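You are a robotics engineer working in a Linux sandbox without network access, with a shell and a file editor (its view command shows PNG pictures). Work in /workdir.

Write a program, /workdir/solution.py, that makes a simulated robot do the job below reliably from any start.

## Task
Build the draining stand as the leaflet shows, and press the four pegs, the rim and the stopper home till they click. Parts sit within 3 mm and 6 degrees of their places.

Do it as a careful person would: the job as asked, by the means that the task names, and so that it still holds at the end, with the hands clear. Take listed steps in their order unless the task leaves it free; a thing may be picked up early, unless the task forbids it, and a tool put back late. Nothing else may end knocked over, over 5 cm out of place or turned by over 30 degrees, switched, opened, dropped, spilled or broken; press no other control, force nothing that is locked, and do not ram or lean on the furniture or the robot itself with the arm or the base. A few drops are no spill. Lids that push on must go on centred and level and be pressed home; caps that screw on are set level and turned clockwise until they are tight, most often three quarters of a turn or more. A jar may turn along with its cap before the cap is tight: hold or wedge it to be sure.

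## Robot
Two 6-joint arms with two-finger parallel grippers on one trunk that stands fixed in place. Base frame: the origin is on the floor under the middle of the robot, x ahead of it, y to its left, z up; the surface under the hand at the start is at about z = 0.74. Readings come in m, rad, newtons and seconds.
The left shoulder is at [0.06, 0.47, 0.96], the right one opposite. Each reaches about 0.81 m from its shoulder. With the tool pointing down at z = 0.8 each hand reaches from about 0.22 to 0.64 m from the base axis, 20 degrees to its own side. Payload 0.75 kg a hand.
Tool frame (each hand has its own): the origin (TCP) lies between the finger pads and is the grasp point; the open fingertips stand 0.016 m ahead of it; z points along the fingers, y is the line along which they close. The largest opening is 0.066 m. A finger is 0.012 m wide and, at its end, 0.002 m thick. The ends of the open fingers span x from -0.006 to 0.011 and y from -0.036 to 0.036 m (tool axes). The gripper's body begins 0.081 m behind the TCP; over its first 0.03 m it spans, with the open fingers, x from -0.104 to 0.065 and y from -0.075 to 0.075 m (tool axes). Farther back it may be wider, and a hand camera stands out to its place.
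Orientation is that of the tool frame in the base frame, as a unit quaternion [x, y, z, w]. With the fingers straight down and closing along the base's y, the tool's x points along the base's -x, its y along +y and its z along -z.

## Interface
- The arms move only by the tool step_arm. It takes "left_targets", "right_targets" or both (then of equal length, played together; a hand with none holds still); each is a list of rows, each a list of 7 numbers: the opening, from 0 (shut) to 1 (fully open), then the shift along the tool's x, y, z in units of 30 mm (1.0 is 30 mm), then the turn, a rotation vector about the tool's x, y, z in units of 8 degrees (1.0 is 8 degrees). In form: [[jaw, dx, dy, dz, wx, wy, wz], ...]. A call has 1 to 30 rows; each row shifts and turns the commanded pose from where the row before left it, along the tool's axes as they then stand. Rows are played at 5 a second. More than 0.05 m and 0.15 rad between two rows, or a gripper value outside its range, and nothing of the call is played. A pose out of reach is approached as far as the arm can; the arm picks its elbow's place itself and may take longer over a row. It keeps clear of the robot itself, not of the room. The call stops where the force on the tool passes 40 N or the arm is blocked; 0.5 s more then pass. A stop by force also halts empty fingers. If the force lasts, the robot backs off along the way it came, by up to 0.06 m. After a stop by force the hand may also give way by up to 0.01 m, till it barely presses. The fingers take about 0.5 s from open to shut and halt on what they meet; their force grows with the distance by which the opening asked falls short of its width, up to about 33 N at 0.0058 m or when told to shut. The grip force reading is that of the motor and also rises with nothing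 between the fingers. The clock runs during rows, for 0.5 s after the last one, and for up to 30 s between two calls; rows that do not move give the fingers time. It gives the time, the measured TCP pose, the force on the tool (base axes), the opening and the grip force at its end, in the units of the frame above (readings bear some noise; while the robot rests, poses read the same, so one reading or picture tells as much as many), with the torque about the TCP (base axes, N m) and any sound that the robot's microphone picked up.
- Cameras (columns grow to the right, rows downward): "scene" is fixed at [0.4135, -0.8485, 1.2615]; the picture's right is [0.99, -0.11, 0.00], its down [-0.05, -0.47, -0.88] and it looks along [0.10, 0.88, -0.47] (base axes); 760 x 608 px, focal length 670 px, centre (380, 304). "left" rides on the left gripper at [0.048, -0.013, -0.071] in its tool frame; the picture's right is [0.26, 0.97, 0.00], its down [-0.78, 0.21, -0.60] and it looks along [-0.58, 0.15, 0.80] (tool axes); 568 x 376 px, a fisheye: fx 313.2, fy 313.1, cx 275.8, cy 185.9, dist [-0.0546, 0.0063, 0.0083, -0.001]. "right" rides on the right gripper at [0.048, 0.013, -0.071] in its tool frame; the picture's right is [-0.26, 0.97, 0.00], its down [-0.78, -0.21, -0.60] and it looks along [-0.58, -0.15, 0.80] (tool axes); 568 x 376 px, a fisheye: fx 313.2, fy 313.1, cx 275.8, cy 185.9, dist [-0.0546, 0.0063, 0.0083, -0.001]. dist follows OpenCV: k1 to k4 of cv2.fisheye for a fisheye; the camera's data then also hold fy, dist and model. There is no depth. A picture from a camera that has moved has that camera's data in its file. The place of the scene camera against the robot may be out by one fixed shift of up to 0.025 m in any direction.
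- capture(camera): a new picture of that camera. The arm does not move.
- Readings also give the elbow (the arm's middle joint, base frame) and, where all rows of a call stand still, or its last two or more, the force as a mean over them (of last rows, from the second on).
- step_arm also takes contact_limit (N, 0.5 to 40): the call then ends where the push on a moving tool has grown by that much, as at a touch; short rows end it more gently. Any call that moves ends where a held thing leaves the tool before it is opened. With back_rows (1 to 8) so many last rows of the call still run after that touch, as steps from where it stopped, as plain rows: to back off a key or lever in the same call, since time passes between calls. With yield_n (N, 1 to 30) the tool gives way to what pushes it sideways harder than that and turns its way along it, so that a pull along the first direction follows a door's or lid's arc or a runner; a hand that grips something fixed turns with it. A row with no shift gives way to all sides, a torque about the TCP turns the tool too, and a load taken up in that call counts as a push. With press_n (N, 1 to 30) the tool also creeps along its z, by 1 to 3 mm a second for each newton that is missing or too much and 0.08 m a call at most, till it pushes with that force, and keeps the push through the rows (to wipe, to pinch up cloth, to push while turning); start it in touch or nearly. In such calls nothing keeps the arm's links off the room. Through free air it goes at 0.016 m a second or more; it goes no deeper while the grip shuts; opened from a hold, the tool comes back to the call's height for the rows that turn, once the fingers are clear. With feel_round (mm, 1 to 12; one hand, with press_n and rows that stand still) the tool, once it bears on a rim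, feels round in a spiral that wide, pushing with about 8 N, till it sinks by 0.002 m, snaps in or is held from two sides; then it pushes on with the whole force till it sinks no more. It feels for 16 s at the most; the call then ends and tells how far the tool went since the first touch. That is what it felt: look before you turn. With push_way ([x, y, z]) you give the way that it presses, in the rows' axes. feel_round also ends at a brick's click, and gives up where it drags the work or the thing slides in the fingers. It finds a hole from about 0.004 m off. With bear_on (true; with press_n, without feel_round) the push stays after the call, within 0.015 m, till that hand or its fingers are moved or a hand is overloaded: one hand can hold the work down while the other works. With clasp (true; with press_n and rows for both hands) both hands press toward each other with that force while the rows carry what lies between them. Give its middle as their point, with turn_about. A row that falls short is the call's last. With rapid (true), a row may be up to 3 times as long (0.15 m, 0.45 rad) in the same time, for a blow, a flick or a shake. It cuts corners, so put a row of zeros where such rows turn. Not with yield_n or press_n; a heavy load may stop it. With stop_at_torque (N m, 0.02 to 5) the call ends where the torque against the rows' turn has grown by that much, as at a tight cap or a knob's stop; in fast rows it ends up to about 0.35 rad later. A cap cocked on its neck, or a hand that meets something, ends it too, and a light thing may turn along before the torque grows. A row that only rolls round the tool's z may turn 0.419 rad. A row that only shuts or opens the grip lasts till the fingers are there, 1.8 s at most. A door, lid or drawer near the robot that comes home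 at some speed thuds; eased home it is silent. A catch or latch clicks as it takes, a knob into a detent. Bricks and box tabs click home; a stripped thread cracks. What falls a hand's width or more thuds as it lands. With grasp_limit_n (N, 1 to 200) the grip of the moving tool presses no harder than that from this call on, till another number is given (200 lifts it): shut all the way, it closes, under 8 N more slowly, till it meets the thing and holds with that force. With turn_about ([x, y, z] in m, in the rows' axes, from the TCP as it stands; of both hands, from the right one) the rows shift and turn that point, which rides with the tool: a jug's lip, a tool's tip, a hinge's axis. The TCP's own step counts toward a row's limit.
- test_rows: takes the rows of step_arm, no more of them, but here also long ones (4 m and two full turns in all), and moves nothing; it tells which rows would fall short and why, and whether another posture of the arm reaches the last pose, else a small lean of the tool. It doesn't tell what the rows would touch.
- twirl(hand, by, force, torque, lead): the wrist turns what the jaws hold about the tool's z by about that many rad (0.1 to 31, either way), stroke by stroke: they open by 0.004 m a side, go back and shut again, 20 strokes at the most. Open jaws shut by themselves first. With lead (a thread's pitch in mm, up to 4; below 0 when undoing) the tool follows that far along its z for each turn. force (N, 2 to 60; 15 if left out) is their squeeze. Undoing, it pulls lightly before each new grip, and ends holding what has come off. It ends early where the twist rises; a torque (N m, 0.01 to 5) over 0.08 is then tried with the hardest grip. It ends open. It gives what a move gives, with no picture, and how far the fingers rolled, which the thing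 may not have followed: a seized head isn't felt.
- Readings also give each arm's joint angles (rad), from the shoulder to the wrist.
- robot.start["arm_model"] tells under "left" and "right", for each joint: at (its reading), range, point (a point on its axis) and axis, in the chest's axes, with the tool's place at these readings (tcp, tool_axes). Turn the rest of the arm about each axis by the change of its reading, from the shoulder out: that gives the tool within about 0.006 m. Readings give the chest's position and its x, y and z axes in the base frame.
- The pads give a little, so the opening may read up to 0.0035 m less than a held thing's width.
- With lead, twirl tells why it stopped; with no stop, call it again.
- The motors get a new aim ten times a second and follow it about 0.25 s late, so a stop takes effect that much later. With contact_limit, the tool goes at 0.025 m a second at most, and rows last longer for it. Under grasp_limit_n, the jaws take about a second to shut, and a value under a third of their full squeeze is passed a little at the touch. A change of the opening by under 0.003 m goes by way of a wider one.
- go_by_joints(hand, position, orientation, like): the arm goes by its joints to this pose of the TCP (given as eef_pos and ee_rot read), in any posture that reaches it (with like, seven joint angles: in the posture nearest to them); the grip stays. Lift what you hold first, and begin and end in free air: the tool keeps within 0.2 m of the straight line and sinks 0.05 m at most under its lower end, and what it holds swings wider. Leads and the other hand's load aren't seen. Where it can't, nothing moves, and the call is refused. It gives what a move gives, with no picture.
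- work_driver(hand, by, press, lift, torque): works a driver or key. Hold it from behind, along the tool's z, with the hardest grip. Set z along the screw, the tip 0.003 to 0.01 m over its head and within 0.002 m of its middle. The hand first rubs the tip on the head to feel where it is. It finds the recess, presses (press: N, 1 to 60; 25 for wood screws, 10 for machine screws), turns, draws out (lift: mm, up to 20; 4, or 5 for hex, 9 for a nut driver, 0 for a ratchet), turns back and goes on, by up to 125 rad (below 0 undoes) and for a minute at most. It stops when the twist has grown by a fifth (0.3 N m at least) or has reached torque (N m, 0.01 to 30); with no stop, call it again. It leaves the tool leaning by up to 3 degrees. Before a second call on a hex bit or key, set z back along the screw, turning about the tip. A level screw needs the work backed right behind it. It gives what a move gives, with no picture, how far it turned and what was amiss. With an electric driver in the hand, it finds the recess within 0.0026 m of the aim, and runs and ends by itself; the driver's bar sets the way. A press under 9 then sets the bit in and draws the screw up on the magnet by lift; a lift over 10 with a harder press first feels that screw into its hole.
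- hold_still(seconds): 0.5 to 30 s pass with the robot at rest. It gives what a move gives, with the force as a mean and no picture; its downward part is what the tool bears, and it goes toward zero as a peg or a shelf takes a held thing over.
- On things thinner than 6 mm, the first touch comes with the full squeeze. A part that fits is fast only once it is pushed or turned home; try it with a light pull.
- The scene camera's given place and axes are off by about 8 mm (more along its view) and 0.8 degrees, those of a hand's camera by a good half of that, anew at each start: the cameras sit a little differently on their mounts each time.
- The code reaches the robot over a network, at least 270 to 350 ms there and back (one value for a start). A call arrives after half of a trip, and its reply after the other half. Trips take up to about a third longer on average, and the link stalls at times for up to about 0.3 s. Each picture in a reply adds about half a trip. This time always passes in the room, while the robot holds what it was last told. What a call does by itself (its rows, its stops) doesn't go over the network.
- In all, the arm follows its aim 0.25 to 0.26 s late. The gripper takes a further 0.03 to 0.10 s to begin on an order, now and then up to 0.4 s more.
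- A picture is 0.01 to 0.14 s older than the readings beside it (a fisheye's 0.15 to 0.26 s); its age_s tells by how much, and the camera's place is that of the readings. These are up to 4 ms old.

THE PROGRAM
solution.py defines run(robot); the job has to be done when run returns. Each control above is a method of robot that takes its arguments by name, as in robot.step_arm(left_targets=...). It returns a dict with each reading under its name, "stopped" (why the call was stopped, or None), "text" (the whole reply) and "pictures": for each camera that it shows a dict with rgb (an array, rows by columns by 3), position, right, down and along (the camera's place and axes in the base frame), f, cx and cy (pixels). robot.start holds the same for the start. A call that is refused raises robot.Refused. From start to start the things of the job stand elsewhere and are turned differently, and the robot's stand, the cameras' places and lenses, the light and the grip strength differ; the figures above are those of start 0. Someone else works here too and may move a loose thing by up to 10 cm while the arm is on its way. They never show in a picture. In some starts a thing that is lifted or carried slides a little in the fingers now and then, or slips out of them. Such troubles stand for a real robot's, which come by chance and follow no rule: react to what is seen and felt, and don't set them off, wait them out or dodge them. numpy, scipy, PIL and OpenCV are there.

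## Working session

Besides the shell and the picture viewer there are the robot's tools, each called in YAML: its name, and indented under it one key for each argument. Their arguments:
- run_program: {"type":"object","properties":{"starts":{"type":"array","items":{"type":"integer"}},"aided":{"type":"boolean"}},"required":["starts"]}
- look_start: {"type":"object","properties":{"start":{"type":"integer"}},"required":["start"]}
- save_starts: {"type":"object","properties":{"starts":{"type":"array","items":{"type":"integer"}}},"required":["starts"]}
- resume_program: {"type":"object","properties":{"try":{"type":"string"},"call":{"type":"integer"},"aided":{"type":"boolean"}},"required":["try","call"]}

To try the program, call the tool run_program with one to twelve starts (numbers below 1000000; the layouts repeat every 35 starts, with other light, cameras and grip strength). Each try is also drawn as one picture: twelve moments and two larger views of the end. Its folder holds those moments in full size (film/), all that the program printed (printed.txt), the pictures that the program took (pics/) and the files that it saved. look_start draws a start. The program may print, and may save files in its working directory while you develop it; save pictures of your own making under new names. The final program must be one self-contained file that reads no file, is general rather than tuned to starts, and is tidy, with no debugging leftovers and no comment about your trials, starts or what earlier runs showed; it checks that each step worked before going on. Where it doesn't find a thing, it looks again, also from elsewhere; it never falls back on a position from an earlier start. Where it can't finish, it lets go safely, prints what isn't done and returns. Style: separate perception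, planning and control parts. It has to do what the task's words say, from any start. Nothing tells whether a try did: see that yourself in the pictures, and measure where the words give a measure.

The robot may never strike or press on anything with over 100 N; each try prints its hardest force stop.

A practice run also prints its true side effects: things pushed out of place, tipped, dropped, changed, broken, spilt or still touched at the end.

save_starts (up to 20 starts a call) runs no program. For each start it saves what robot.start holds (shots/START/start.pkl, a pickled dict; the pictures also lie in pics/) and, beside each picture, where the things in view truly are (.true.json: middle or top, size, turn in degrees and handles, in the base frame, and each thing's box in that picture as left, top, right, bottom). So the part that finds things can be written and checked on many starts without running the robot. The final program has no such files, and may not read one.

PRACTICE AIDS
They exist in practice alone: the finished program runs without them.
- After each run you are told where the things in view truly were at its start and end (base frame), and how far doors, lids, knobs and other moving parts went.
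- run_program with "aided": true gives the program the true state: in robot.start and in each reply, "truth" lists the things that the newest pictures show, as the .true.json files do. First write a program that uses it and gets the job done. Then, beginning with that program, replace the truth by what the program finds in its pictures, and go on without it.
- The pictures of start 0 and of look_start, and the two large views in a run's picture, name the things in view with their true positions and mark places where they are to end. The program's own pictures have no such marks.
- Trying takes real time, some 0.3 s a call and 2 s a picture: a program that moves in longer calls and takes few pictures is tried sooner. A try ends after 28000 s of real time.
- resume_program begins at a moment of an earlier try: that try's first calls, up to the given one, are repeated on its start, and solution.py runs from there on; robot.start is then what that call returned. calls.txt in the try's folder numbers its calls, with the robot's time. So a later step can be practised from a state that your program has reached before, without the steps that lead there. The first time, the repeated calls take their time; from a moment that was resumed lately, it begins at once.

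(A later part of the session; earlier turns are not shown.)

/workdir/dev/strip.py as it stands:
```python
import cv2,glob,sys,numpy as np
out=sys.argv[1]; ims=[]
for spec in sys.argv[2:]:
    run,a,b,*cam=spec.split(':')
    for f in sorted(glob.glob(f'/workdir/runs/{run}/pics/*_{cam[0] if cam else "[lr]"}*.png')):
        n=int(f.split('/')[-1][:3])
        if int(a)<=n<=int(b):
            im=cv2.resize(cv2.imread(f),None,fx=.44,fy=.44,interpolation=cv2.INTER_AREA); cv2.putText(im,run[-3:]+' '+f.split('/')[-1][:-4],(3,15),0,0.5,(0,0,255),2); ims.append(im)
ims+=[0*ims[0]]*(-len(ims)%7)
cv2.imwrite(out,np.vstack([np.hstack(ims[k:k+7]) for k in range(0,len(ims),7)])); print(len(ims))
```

View /tmp/end5.png

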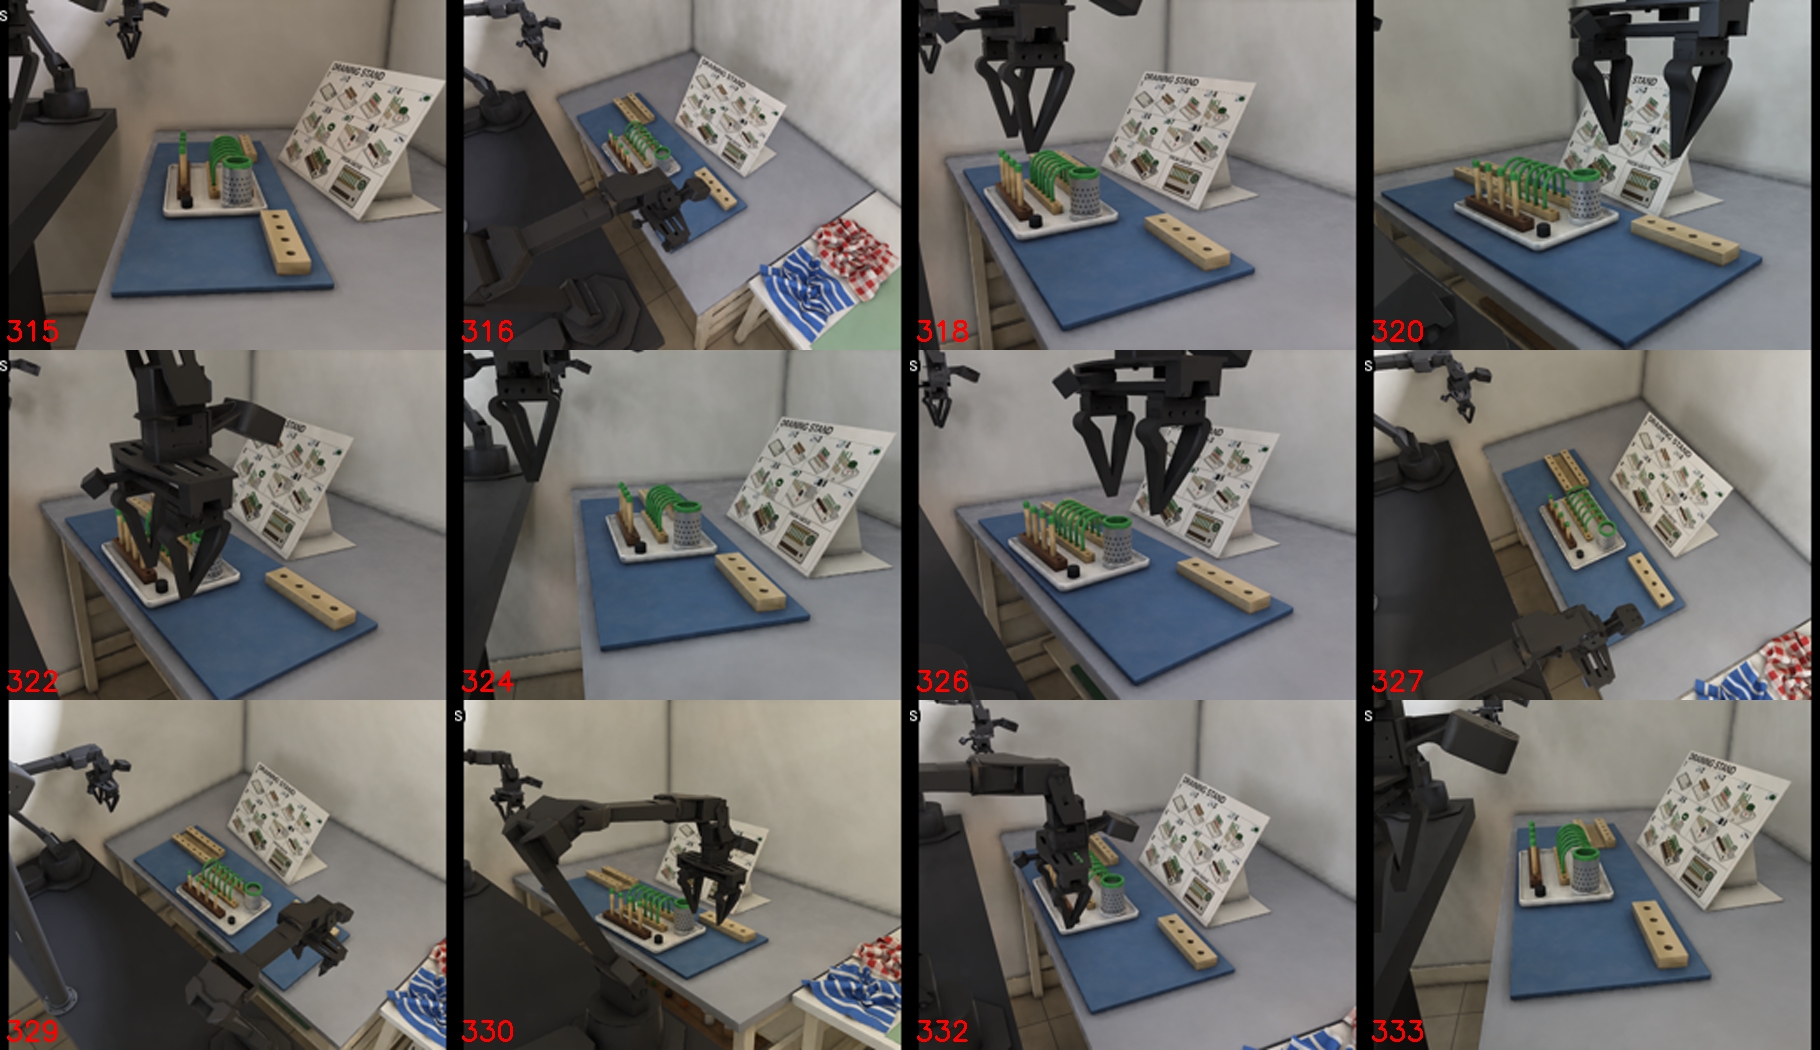

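run_program:
  starts: [335,336,337,339,340,341,343,344,345,348,349,500015]

```text
start 335: the program ran to its end; ended at 1080 s after 435 calls; force stops 0; side effects: none; picture: runs/029_start335/film.png
truly, at the start (base frame, m): draining base middle [0.525, 0.065, 0.763], turned -90.0 degrees; plate rail middle [0.364, 0.206, 0.761], turned -89.0 degrees; plate rail middle [0.481, 0.495, 0.749], turned -7.0 degrees; peg bar middle [0.35, -0.033, 0.762], turned -100.0 degrees; plate hoop middle [0.55, 0.435, 0.802], turned -90.0 degrees; plate hoop middle [0.55, 0.399, 0.802], turned -90.0 degrees; plate hoop middle [0.55, 0.363, 0.802], turned -90.0 degrees; plate hoop middle [0.55, 0.327, 0.802], turned -90.0 degrees; plate hoop middle [0.55, 0.291, 0.802], turned -90.0 degrees; plate hoop middle [0.55, 0.255, 0.802], turned -90.0 degrees; drain grid middle [0.318, -0.187, 0.756], turned -118.0 degrees; cutlery sleeve middle [0.446, -0.14, 0.794], turned 178.0 degrees; glass peg middle [0.585, -0.148, 0.806], turned -90.0 degrees; glass peg middle [0.585, -0.193, 0.806], turned -90.0 degrees; glass peg middle [0.585, -0.238, 0.806], turned -90.0 degrees; glass peg middle [0.585, -0.283, 0.806], turned -90.0 degrees
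truly, at the end (base frame, m): draining base middle [0.431, 0.069, 0.763], turned -89.0 degrees; plate rail middle [0.502, 0.104, 0.769], turned -89.0 degrees; plate rail middle [0.432, 0.103, 0.769], turned -89.0 degrees; peg bar middle [0.369, 0.102, 0.77], turned -89.0 degrees; plate hoop middle [0.466, 0.174, 0.806], turned -89.0 degrees; plate hoop middle [0.467, 0.145, 0.806], turned -89.0 degrees; plate hoop middle [0.467, 0.117, 0.806], turned -89.0 degrees; plate hoop middle [0.467, 0.09, 0.806], turned -89.0 degrees; plate hoop middle [0.467, 0.062, 0.806], turned -89.0 degrees; plate hoop middle [0.468, 0.033, 0.806], turned -89.0 degrees; cutlery sleeve middle [0.476, -0.035, 0.802], turned -159.0 degrees; glass peg middle [0.368, 0.168, 0.814], turned -31.0 degrees; glass peg middle [0.369, 0.124, 0.814], turned -106.0 degrees; glass peg middle [0.369, 0.08, 0.814], turned -106.0 degrees; glass peg middle [0.37, 0.035, 0.814], turned -89.0 degrees; sleeve rim middle [0.476, -0.035, 0.846], turned -84.0 degrees
The stand is built.

start 336: the program ran to its end; ended at 1074 s after 409 calls; force stops 0; side effects: none; picture: runs/029_start336/film.png
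truly, at the start (base frame, m): draining base middle [0.475, 0.015, 0.763], turned -90.0 degrees; plate rail middle [0.333, 0.291, 0.761], turned 97.0 degrees; plate rail middle [0.403, 0.279, 0.761], turned 80.0 degrees; peg bar middle [0.286, 0.006, 0.762], turned -99.0 degrees; plate hoop middle [0.5, 0.385, 0.802], turned -90.0 degrees; plate hoop middle [0.5, 0.349, 0.802], turned -90.0 degrees; plate hoop middle [0.5, 0.313, 0.802], turned -90.0 degrees; plate hoop middle [0.5, 0.277, 0.802], turned -90.0 degrees; plate hoop middle [0.5, 0.241, 0.802], turned -90.0 degrees; plate hoop middle [0.5, 0.205, 0.802], turned -90.0 degrees; drain grid middle [0.46, -0.225, 0.756], turned 72.0 degrees; cutlery sleeve middle [0.458, -0.314, 0.794], turned -94.0 degrees; glass peg middle [0.535, -0.197, 0.806], turned -90.0 degrees; glass peg middle [0.535, -0.242, 0.806], turned -90.0 degrees; glass peg middle [0.535, -0.287, 0.806], turned -90.0 degrees; glass peg middle [0.535, -0.332, 0.806], turned -90.0 degrees
truly, at the end (base frame, m): draining base middle [0.474, 0.015, 0.763], turned -90.0 degrees; plate rail middle [0.476, 0.049, 0.769], turned -90.0 degrees; plate rail middle [0.546, 0.048, 0.769], turned -90.0 degrees; peg bar middle [0.413, 0.049, 0.77], turned -90.0 degrees; plate hoop middle [0.511, 0.119, 0.806], turned 90.0 degrees; plate hoop middle [0.511, 0.091, 0.806], turned 90.0 degrees; plate hoop middle [0.511, 0.062, 0.806], turned 90.0 degrees; plate hoop middle [0.511, 0.034, 0.806], turned 90.0 degrees; plate hoop middle [0.511, 0.006, 0.806], turned -90.0 degrees; plate hoop middle [0.511, -0.022, 0.806], turned -90.0 degrees; drain grid middle [0.519, -0.09, 0.764], turned 117.0 degrees; cutlery sleeve middle [0.518, -0.09, 0.802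], turned -168.0 degrees; glass peg middle [0.413, 0.115, 0.814], turned -32.0 degrees; glass peg middle [0.413, 0.071, 0.814], turned -73.0 degrees; glass peg middle [0.413, 0.027, 0.814], turned -45.0 degrees; glass peg middle [0.412, -0.017, 0.814], turned -105.0 degrees
The stand is built.

start 337: the program ran to its end; ended at 1326 s after 527 calls; force stops 0; side effects: none; picture: runs/029_start337/film.png
truly, at the start (base frame, m): draining base middle [0.525, 0.015, 0.763], turned -90.0 degrees; plate rail middle [0.365, 0.28, 0.761], turned -90.0 degrees; plate rail middle [0.455, 0.278, 0.761], turned 84.0 degrees; peg bar middle [0.374, -0.004, 0.762], turned -78.0 degrees; plate hoop middle [0.55, 0.385, 0.802], turned -90.0 degrees; plate hoop middle [0.55, 0.349, 0.802], turned -90.0 degrees; plate hoop middle [0.55, 0.313, 0.802], turned -90.0 degrees; plate hoop middle [0.55, 0.277, 0.802], turned -90.0 degrees; plate hoop middle [0.55, 0.241, 0.802], turned -90.0 degrees; plate hoop middle [0.55, 0.205, 0.802], turned -90.0 degrees; drain grid middle [0.453, -0.197, 0.756], turned 47.0 degrees; cutlery sleeve middle [0.668, -0.315, 0.782], turned -19.0 degrees; glass peg middle [0.585, -0.198, 0.806], turned -90.0 degrees; glass peg middle [0.585, -0.243, 0.806], turned -90.0 degrees; glass peg middle [0.585, -0.288, 0.806], turned -90.0 degrees; glass peg middle [0.585, -0.333, 0.806], turned -90.0 degrees
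truly, at the end (base frame, m): draining base middle [0.435, -0.017, 0.763], turned -91.0 degrees; plate rail middle [0.508, 0.016, 0.769], turned -91.0 degrees; plate rail middle [0.438, 0.018, 0.769], turned -91.0 degrees; peg bar middle [0.374, 0.018, 0.77], turned -91.0 degrees; plate hoop middle [0.474, 0.087, 0.806], turned 89.0 degrees; plate hoop middle [0.474, 0.059, 0.806], turned 89.0 degrees; plate hoop middle [0.472, 0.031, 0.806], turned -91.0 degrees; plate hoop middle [0.472, 0.003, 0.806], turned -91.0 degrees; plate hoop middle [0.472, -0.025, 0.806], turned -91.0 degrees; plate hoop middle [0.472, -0.053, 0.806], turned -91.0 degrees; cutlery sleeve middle [0.479, -0.122, 0.802], turned -1.0 degrees; glass peg middle [0.375, 0.084, 0.814], turned -61.0 degrees; glass peg middle [0.374, 0.039, 0.814], turned -81.0 degrees; glass peg middle [0.373, -0.004, 0.814], turned -77.0 degrees; glass peg middle [0.373, -0.048, 0.814], turned -75.0 degrees; sleeve rim middle [0.479, -0.122, 0.846], turned -134.0 degrees
Setback: the base lies otherwise than it seemed.
Setback: the stopper lies otherwise than it seemed.
Setback: no hand can take the stopper to its seat.
Setback: the stopper does not enter its seat.
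Setback: the peg does not enter its seat.
Setback: the peg does not enter its seat.
Setback: the peg does not enter its seat.
Setback: the peg does not enter its seat.
The stand is built.

start 339: the program ran to its end; ended at 1192 s after 436 calls; force stops 0; side effects: none; picture: runs/029_start339/film.png
truly, at the start (base frame, m): draining base middle [0.525, 0.015, 0.763], turned -90.0 degrees; plate rail middle [0.378, 0.341, 0.761], turned 71.0 degrees; plate rail middle [0.617, 0.455, 0.749], turned -178.0 degrees; peg bar middle [0.37, 0.015, 0.762], turned -90.0 degrees; plate hoop middle [0.55, 0.385, 0.802], turned -90.0 degrees; plate hoop middle [0.55, 0.349, 0.802], turned -90.0 degrees; plate hoop middle [0.55, 0.313, 0.802], turned -90.0 degrees; plate hoop middle [0.55, 0.277, 0.802], turned -90.0 degrees; plate hoop middle [0.55, 0.241, 0.802], turned -90.0 degrees; plate hoop middle [0.55, 0.205, 0.802], turned -90.0 degrees; drain grid middle [0.738, -0.403, 0.744], turned 176.0 degrees; cutlery sleeve middle [0.437, -0.464, 0.768], turned -176.0 degrees; glass peg middle [0.585, -0.197, 0.806], turned -90.0 degrees; glass peg middle [0.585, -0.242, 0.806], turned -90.0 degrees; glass peg middle [0.585, -0.287, 0.806], turned -90.0 degrees; glass peg middle [0.585, -0.332, 0.806], turned -90.0 degrees
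truly, at the end (base frame, m): draining base middle [0.482, 0.02, 0.763], turned -90.0 degrees; plate rail middle [0.554, 0.055, 0.769], turned 91.0 degrees; plate rail middle [0.484, 0.055, 0.769], turned 91.0 degrees; peg bar middle [0.42, 0.053, 0.77], turned -89.0 degrees; plate hoop middle [0.518, 0.125, 0.806], turned 91.0 degrees; plate hoop middle [0.518, 0.097, 0.806], turned -89.0 degrees; plate hoop middle [0.519, 0.069, 0.806], turned -89.0 degrees; plate hoop middle [0.519, 0.041, 0.806], turned -90.0 degrees; plate hoop middle [0.519, 0.013, 0.806], turned -90.0 degrees; plate hoop middle [0.519, -0.015, 0.806], turned -90.0 degrees; cutlery sleeve middle [0.528, -0.084, 0.802], turned 85.0 degrees; glass peg middle [0.42, 0.119, 0.814], turned -119.0 degrees; glass peg middle [0.42, 0.075, 0.814], turned -119.0 degrees; glass peg middle [0.421, 0.031, 0.815], turned -107.0 degrees; glass peg middle [0.421, -0.013, 0.814], turned -120.0 degrees; sleeve rim middle [0.528, -0.084, 0.846], turned 115.0 degrees
The stand is built.

start 340: the program ran to its end; ended at 1008 s after 399 calls; force stops 0; side effects: none; picture: runs/029_start340/film.png
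truly, at the start (base frame, m): draining base middle [0.525, 0.015, 0.763], turned -90.0 degrees; plate rail middle [0.34, 0.315, 0.761], turned -108.0 degrees; plate rail middle [0.421, 0.319, 0.761], turned 91.0 degrees; peg bar middle [0.329, -0.08, 0.762], turned 88.0 degrees; plate hoop middle [0.55, 0.385, 0.802], turned -90.0 degrees; plate hoop middle [0.55, 0.349, 0.802], turned -90.0 degrees; plate hoop middle [0.55, 0.313, 0.802], turned -90.0 degrees; plate hoop middle [0.55, 0.277, 0.802], turned -90.0 degrees; plate hoop middle [0.55, 0.241, 0.802], turned -90.0 degrees; plate hoop middle [0.55, 0.205, 0.802], turned -90.0 degrees; drain grid middle [0.713, -0.242, 0.744], turned -99.0 degrees; cutlery sleeve middle [0.587, -0.431, 0.782], turned 101.0 degrees; glass peg middle [0.585, -0.197, 0.806], turned -90.0 degrees; glass peg middle [0.585, -0.242, 0.806], turned -90.0 degrees; glass peg middle [0.585, -0.287, 0.806], turned -90.0 degrees; glass peg middle [0.585, -0.332, 0.806], turned -90.0 degrees
truly, at the end (base frame, m): draining base middle [0.48, 0.022, 0.763], turned -89.0 degrees; plate rail middle [0.481, 0.056, 0.769], turned -89.0 degrees; plate rail middle [0.551, 0.057, 0.769], turned 91.0 degrees; peg bar middle [0.417, 0.055, 0.77], turned 91.0 degrees; plate hoop middle [0.514, 0.127, 0.806], turned 91.0 degrees; plate hoop middle [0.515, 0.098, 0.806], turned -89.0 degrees; plate hoop middle [0.516, 0.07, 0.806], turned -89.0 degrees; plate hoop middle [0.516, 0.042, 0.806], turned -89.0 degrees; plate hoop middle [0.517, 0.015, 0.806], turned -89.0 degrees; plate hoop middle [0.517, -0.014, 0.806], turned -89.0 degrees; cutlery sleeve middle [0.527, -0.082, 0.802], turned 61.0 degrees; glass peg middle [0.416, 0.121,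 0.814], turned -105.0 degrees; glass peg middle [0.417, 0.077, 0.814], turned -106.0 degrees; glass peg middle [0.418, 0.033, 0.814], turned -106.0 degrees; glass peg middle [0.418, -0.011, 0.815], turned -29.0 degrees; sleeve rim middle [0.527, -0.082, 0.846], turned -101.0 degrees
The stand is built.

start 341: the program ran to its end; ended at 838 s after 319 calls; force stops 0; side effects: dr hoop6 on the floor; picture: runs/029_start341/film.png
truly, at the start (base frame, m): draining base middle [0.525, 0.015, 0.763], turned -90.0 degrees; plate rail middle [0.343, 0.314, 0.761], turned 91.0 degrees; plate rail middle [0.464, 0.288, 0.761], turned 88.0 degrees; peg bar middle [0.37, 0.015, 0.762], turned -90.0 degrees; plate hoop middle [0.55, 0.385, 0.802], turned -90.0 degrees; plate hoop middle [0.55, 0.349, 0.802], turned -90.0 degrees; plate hoop middle [0.55, 0.313, 0.802], turned -90.0 degrees; plate hoop middle [0.55, 0.277, 0.802], turned -90.0 degrees; plate hoop middle [0.55, 0.241, 0.802], turned -90.0 degrees; plate hoop middle [0.55, 0.205, 0.802], turned -90.0 degrees; drain grid middle [0.431, -0.402, 0.751], turned -140.0 degrees; cutlery sleeve middle [0.471, -0.284, 0.794], turned -5.0 degrees; glass peg middle [0.585, -0.197, 0.806], turned -90.0 degrees; glass peg middle [0.585, -0.242, 0.806], turned -90.0 degrees; glass peg middle [0.585, -0.287, 0.806], turned -90.0 degrees; glass peg middle [0.585, -0.332, 0.806], turned -90.0 degrees
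truly, at the end (base frame, m): draining base middle [0.481, 0.021, 0.763], turned -89.0 degrees; plate rail middle [0.553, 0.056, 0.769], turned 91.0 degrees; plate rail middle [0.483, 0.055, 0.769], turned 91.0 degrees; peg bar middle [0.439, 0.464, 0.75], turned 0.0 degrees; plate hoop middle [0.55, 0.385, 0.802], turned -90.0 degrees; plate hoop middle [0.55, 0.349, 0.802], turned -90.0 degrees; plate hoop middle [0.55, 0.313, 0.802], turned -90.0 degrees; plate hoop middle [0.55, 0.277, 0.802], turned -90.0 degrees; plate hoop middle [0.55, 0.241, 0.802], turned -90.0 degrees; plate hoop middle [0.453, -0.051, 0.004], turned -32.0 degrees; drain grid middle [0.431, -0.402, 0.751], turned -140.0 degrees; cutlery sleeve middle [0.471, -0.284, 0.794], turned -5.0 degrees; glass peg middle [0.585, -0.197, 0.806], turned -90.0 degrees; glass peg middle [0.585, -0.242, 0.806], turned -90.0 degrees; glass peg middle [0.585, -0.287, 0.806], turned -90.0 degrees; glass peg middle [0.585, -0.332, 0.806], turned -90.0 degrees
Setback: the hoop cannot be put in as it is held.
Setback: the hoop is not where it was.
Setback: the hoop cannot be found.
Setback: the hoop cannot be found.
Not done: hoop, hoop, hoop, hoop, hoop, hoop, grid, sleeve, rim, stopper, peg bar, peg, peg, peg, peg

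start 343: the program ran to its end; ended at 1264 s after 473 calls; force stops 0; side effects: none; picture: runs/029_start343/film.png
truly, at the start (base frame, m): draining base middle [0.575, 0.065, 0.763], turned -90.0 degrees; plate rail middle [0.362, 0.387, 0.758], turned 95.0 degrees; plate rail middle [0.47, 0.33, 0.761], turned -90.0 degrees; peg bar middle [0.42, 0.065, 0.762], turned -90.0 degrees; plate hoop middle [0.6, 0.435, 0.802], turned -90.0 degrees; plate hoop middle [0.6, 0.399, 0.802], turned -90.0 degrees; plate hoop middle [0.6, 0.363, 0.802], turned -90.0 degrees; plate hoop middle [0.6, 0.327, 0.802], turned -90.0 degrees; plate hoop middle [0.6, 0.291, 0.802], turned -90.0 degrees; plate hoop middle [0.6, 0.255, 0.802], turned -90.0 degrees; drain grid middle [0.392, -0.332, 0.756], turned 29.0 degrees; cutlery sleeve middle [0.538, -0.208, 0.794], turned -124.0 degrees; glass peg middle [0.635, -0.147, 0.806], turned -90.0 degrees; glass peg middle [0.635, -0.192, 0.806], turned -90.0 degrees; glass peg middle [0.635, -0.237, 0.806], turned -90.0 degrees; glass peg middle [0.635, -0.282, 0.806], turned -90.0 degrees
truly, at the end (base frame, m): draining base middle [0.474, -0.055, 0.763], turned -87.0 degrees; plate rail middle [0.544, -0.017, 0.769], turned -87.0 degrees; plate rail middle [0.475, -0.02, 0.769], turned -87.0 degrees; peg bar middle [0.411, -0.024, 0.77], turned 93.0 degrees; plate hoop middle [0.506, 0.052, 0.806], turned -87.0 degrees; plate hoop middle [0.507, 0.024, 0.806], turned -87.0 degrees; plate hoop middle [0.509, -0.004, 0.806], turned -87.0 degrees; plate hoop middle [0.51, -0.032, 0.806], turned -87.0 degrees; plate hoop middle [0.512, -0.06, 0.806], turned -87.0 degrees; plate hoop middle [0.513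, -0.088, 0.806], turned -87.0 degrees; drain grid middle [0.525, -0.157, 0.764], turned 7.0 degrees; cutlery sleeve middle [0.525, -0.156, 0.802], turned -96.0 degrees; glass peg middle [0.407, 0.042, 0.814], turned -59.0 degrees; glass peg middle [0.41, -0.002, 0.814], turned -59.0 degrees; glass peg middle [0.412, -0.046, 0.814], turned -58.0 degrees; glass peg middle [0.415, -0.09, 0.814], turned -60.0 degrees
Setback: the rail cannot be put in as it is held.
Setback: the sleeve slipped out of the fingers.
The stand is built.

start 344: the program ran to its end; ended at 1365 s after 509 calls; force stops 0; side effects: none; picture: runs/029_start344/film.png
truly, at the start (base frame, m): draining base middle [0.541, -0.003, 0.763], turned 96.0 degrees; plate rail middle [0.368, 0.337, 0.761], turned -85.0 degrees; plate rail middle [0.603, 0.456, 0.749], turned -12.0 degrees; peg bar middle [0.37, 0.015, 0.762], turned -90.0 degrees; plate hoop middle [0.55, 0.385, 0.802], turned -90.0 degrees; plate hoop middle [0.55, 0.349, 0.802], turned -90.0 degrees; plate hoop middle [0.55, 0.313, 0.802], turned -90.0 degrees; plate hoop middle [0.55, 0.277, 0.802], turned -90.0 degrees; plate hoop middle [0.55, 0.241, 0.802], turned -90.0 degrees; plate hoop middle [0.55, 0.205, 0.802], turned -90.0 degrees; drain grid middle [0.51, -0.399, 0.751], turned 8.0 degrees; cutlery sleeve middle [0.49, -0.32, 0.794], turned -90.0 degrees; glass peg middle [0.585, -0.197, 0.806], turned -90.0 degrees; glass peg middle [0.585, -0.242, 0.806], turned -90.0 degrees; glass peg middle [0.585, -0.287, 0.806], turned -90.0 degrees; glass peg middle [0.585, -0.332, 0.806], turned -90.0 degrees
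truly, at the end (base frame, m): draining base middle [0.443, -0.134, 0.763], turned 95.0 degrees; plate rail middle [0.444, -0.168, 0.769], turned -85.0 degrees; plate rail middle [0.374, -0.174, 0.769], turned -85.0 degrees; peg bar middle [0.508, -0.162, 0.77], turned -85.0 degrees; plate hoop middle [0.415, -0.24, 0.806], turned -85.0 degrees; plate hoop middle [0.406, -0.129, 0.806], turned -85.0 degrees; plate hoop middle [0.408, -0.156, 0.806], turned -85.0 degrees; plate hoop middle [0.41, -0.184, 0.806], turned -85.0 degrees; plate hoop middle [0.413, -0.212, 0.806], turned -85.0 degrees; plate hoop middle [0.403, -0.101, 0.806], turned -85.0 degrees; cutlery sleeve middle [0.389, -0.034, 0.802], turned -15.0 degrees; glass peg middle [0.501, -0.097, 0.814], turned -70.0 degrees; glass peg middle [0.505, -0.141, 0.814], turned -70.0 degrees; glass peg middle [0.51, -0.184, 0.814], turned -71.0 degrees; glass peg middle [0.513, -0.228, 0.814], turned -84.0 degrees; sleeve rim middle [0.389, -0.034, 0.846], turned 47.0 degrees
Setback: no hand can take the peg bar to its seat.
Setback: the peg is not home.
The stand is built.

start 345: the program ran to its end; ended at 1126 s after 454 calls; force stops 0; side effects: none; picture: runs/029_start345/film.png
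truly, at the start (base frame, m): draining base middle [0.525, 0.015, 0.763], turned -90.0 degrees; plate rail middle [0.431, 0.361, 0.761], turned 99.0 degrees; plate rail middle [0.573, 0.45, 0.749], turned -171.0 degrees; peg bar middle [0.349, -0.012, 0.762], turned -67.0 degrees; plate hoop middle [0.55, 0.385, 0.802], turned -90.0 degrees; plate hoop middle [0.55, 0.349, 0.802], turned -90.0 degrees; plate hoop middle [0.55, 0.313, 0.802], turned -90.0 degrees; plate hoop middle [0.55, 0.277, 0.802], turned -90.0 degrees; plate hoop middle [0.55, 0.241, 0.802], turned -90.0 degrees; plate hoop middle [0.55, 0.205, 0.802], turned -90.0 degrees; drain grid middle [0.391, -0.328, 0.756], turned -1.0 degrees; cutlery sleeve middle [0.469, -0.364, 0.794], turned -173.0 degrees; glass peg middle [0.585, -0.197, 0.806], turned -90.0 degrees; glass peg middle [0.585, -0.242, 0.806], turned -90.0 degrees; glass peg middle [0.585, -0.287, 0.806], turned -90.0 degrees; glass peg middle [0.585, -0.332, 0.806], turned -90.0 degrees
truly, at the end (base frame, m): draining base middle [0.433, 0.022, 0.763], turned -89.0 degrees; plate rail middle [0.503, 0.058, 0.769], turned 91.0 degrees; plate rail middle [0.433, 0.057, 0.769], turned -89.0 degrees; peg bar middle [0.37, 0.055, 0.77], turned -89.0 degrees; plate hoop middle [0.466, 0.128, 0.806], turned -89.0 degrees; plate hoop middle [0.467, 0.1, 0.806], turned -88.0 degrees; plate hoop middle [0.468, 0.072, 0.806], turned -89.0 degrees; plate hoop middle [0.469, 0.044, 0.806], turned -89.0 degrees; plate hoop middle [0.47, 0.015, 0.806], turned -89.0 degrees; plate hoop middle [0.471, -0.013, 0.806], turned -89.0 degrees; cutlery sleeve middle [0.48, -0.081, 0.802], turned -34.0 degrees; glass peg middle [0.369, 0.121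, 0.814], turned -90.0 degrees; glass peg middle [0.37, 0.077, 0.814], turned -90.0 degrees; glass peg middle [0.371, 0.033, 0.814], turned -91.0 degrees; glass peg middle [0.372, -0.011, 0.815], turned -73.0 degrees; sleeve rim middle [0.48, -0.081, 0.846], turned -35.0 degrees
Setback: the hoop does not enter its seat.
The stand is built.

start 348: the program ran to its end; ended at 1088 s after 425 calls; force stops 0; side effects: none; picture: runs/029_start348/film.png
truly, at the start (base frame, m): draining base middle [0.517, 0.013, 0.763], turned -90.0 degrees; plate rail middle [0.449, 0.427, 0.749], turned -1.0 degrees; plate rail middle [0.318, 0.213, 0.761], turned 89.0 degrees; peg bar middle [0.35, -0.04, 0.762], turned -93.0 degrees; plate hoop middle [0.541, 0.383, 0.802], turned -90.0 degrees; plate hoop middle [0.541, 0.347, 0.802], turned -90.0 degrees; plate hoop middle [0.541, 0.311, 0.802], turned -90.0 degrees; plate hoop middle [0.541, 0.275, 0.802], turned -90.0 degrees; plate hoop middle [0.542, 0.239, 0.802], turned -90.0 degrees; plate hoop middle [0.542, 0.203, 0.802], turned -90.0 degrees; drain grid middle [0.497, -0.237, 0.756], turned 49.0 degrees; cutlery sleeve middle [0.666, -0.273, 0.788], turned 60.0 degrees; glass peg middle [0.578, -0.2, 0.806], turned -90.0 degrees; glass peg middle [0.578, -0.245, 0.806], turned -90.0 degrees; glass peg middle [0.578, -0.29, 0.806], turned -90.0 degrees; glass peg middle [0.578, -0.335, 0.806], turned -90.0 degrees
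truly, at the end (base frame, m): draining base middle [0.474, 0.018, 0.763], turned -89.0 degrees; plate rail middle [0.475, 0.052, 0.769], turned 91.0 degrees; plate rail middle [0.545, 0.053, 0.769], turned 91.0 degrees; peg bar middle [0.412, 0.051, 0.77], turned -89.0 degrees; plate hoop middle [0.509, 0.123, 0.806], turned 91.0 degrees; plate hoop middle [0.509, 0.094, 0.806], turned -89.0 degrees; plate hoop middle [0.509, 0.067, 0.806], turned -89.0 degrees; plate hoop middle [0.51, 0.039, 0.806], turned -89.0 degrees; plate hoop middle [0.51, 0.01, 0.806], turned -89.0 degrees; plate hoop middle [0.512, -0.018, 0.806], turned -89.0 degrees; cutlery sleeve middle [0.521, -0.086, 0.802], turned 61.0 degrees; glass peg middle [0.41, 0.117, 0.814], turned -73.0 degrees; glass peg middle [0.411, 0.073, 0.814], turned -105.0 degrees; glass peg middle [0.412, 0.029, 0.814], turned -119.0 degrees; glass peg middle [0.413, -0.015, 0.814], turned -60.0 degrees; sleeve rim middle [0.521, -0.086, 0.846], turned 162.0 degrees
Setback: the rail slipped out of the fingers.
Setback: the left arm was stopped in row 1 (left hand): the held thing left the tool; the commanded pose is now the measured one.
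The stand is built.

start 349: the simulator could not run this start; take another

start 500015: the program ran to its end; ended at 1292 s after 495 calls; force stops 0; side effects: none; picture: runs/029_start500015/film.png
truly, at the start (base frame, m): draining base middle [0.529, 0.02, 0.763], turned -89.0 degrees; plate rail middle [0.357, 0.247, 0.761], turned -106.0 degrees; plate rail middle [0.42, 0.283, 0.761], turned -89.0 degrees; peg bar middle [0.374, 0.017, 0.762], turned -89.0 degrees; plate hoop middle [0.548, 0.39, 0.802], turned -89.0 degrees; plate hoop middle [0.548, 0.354, 0.802], turned -89.0 degrees; plate hoop middle [0.549, 0.318, 0.802], turned -89.0 degrees; plate hoop middle [0.55, 0.282, 0.802], turned -89.0 degrees; plate hoop middle [0.55, 0.246, 0.802], turned -89.0 degrees; plate hoop middle [0.551, 0.21, 0.802], turned -89.0 degrees; drain grid middle [0.412, -0.366, 0.756], turned -1.0 degrees; cutlery sleeve middle [0.512, -0.288, 0.794], turned 6.0 degrees; glass peg middle [0.593, -0.192, 0.806], turned -89.0 degrees; glass peg middle [0.594, -0.237, 0.806], turned -89.0 degrees; glass peg middle [0.594, -0.282, 0.806], turned -89.0 degrees; glass peg middle [0.595, -0.327, 0.806], turned -89.0 degrees
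truly, at the end (base frame, m): draining base middle [0.486, 0.026, 0.763], turned -88.0 degrees; plate rail middle [0.556, 0.062, 0.769], turned -88.0 degrees; plate rail middle [0.486, 0.06, 0.769], turned -88.0 degrees; peg bar middle [0.423, 0.057, 0.77], turned 92.0 degrees; plate hoop middle [0.518, 0.131, 0.806], turned 92.0 degrees; plate hoop middle [0.519, 0.103, 0.806], turned -88.0 degrees; plate hoop middle [0.521, 0.075, 0.806], turned -88.0 degrees; plate hoop middle [0.521, 0.047, 0.806], turned -88.0 degrees; plate hoop middle [0.522, 0.019, 0.806], turned -88.0 degrees; plate hoop middle [0.524, -0.009, 0.806], turned -88.0 degrees; cutlery sleeve middle [0.535, -0.077, 0.802], turned 52.0 degrees; glass peg middle [0.42, 0.123, 0.814], turned -105.0 degrees; glass peg middle [0.422, 0.079, 0.814], turned -105.0 degrees; glass peg middle [0.423, 0.035, 0.814], turned -104.0 degrees; glass peg middle [0.425, -0.008, 0.814], turned -89.0 degrees; sleeve rim middle [0.535, -0.077, 0.846], turned -4.0 degrees
Setback: the peg bar lies otherwise than it seemed.
Setback: the peg bar is not home.
Setback: the peg bar is not home.
The stand is built.
```

```bash
cd /workdir && ls runs/029_start341/pics/*.png | sed 's/.*\///; s/.png//' | tr '\n' ' '; python dev/strip.py /tmp/s1.png 029_start341:130:260
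```

```text
000_left 000_right 000_scene 004_left 006_left 009_left 011_left 014_left 016_left 019_left 021_left 025_right 028_right 030_right 033_right 035_right 038_right 040_right 043_right 046_left 054_left 057_left 063_left 065_left 075_left 079_left 086_left 090_left 091_right 098_left 099_right 103_left 108_left 114_left 115_right 121_left 122_right 125_left 131_left 136_left 137_right 139_left 149_left 151_right 153_left 157_left 160_left 162_left 165_right 167_right 169_right 173_left 175_left 177_left 179_right 181_right 184_right 187_left 189_left 191_left 194_left 196_left 198_left 200_left 202_left 206_right 208_right 210_right 212_right 214_right 216_right 218_right 221_right 224_left 226_left 228_left 231_left 233_left 235_left 237_left 239_left 243_right 245_right 247_right 249_right 251_right 253_right 255_right 258_right 261_left 263_left 265_left 268_right 270_right 272_right 274_left 277_left 280_left 282_right 285_right 287_right 291_left 293_left 295_left 297_left 299_left 301_left 303_left 305_left 309_right 311_right 313_right 315_right 317_right 319_right 321_right 323_right 327_left 329_left 331_left 333_left 335_left 337_left 339_left 341_left 346_right 348_right 350_right 352_right 354_right 356_right 358_right 360_right 56
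```

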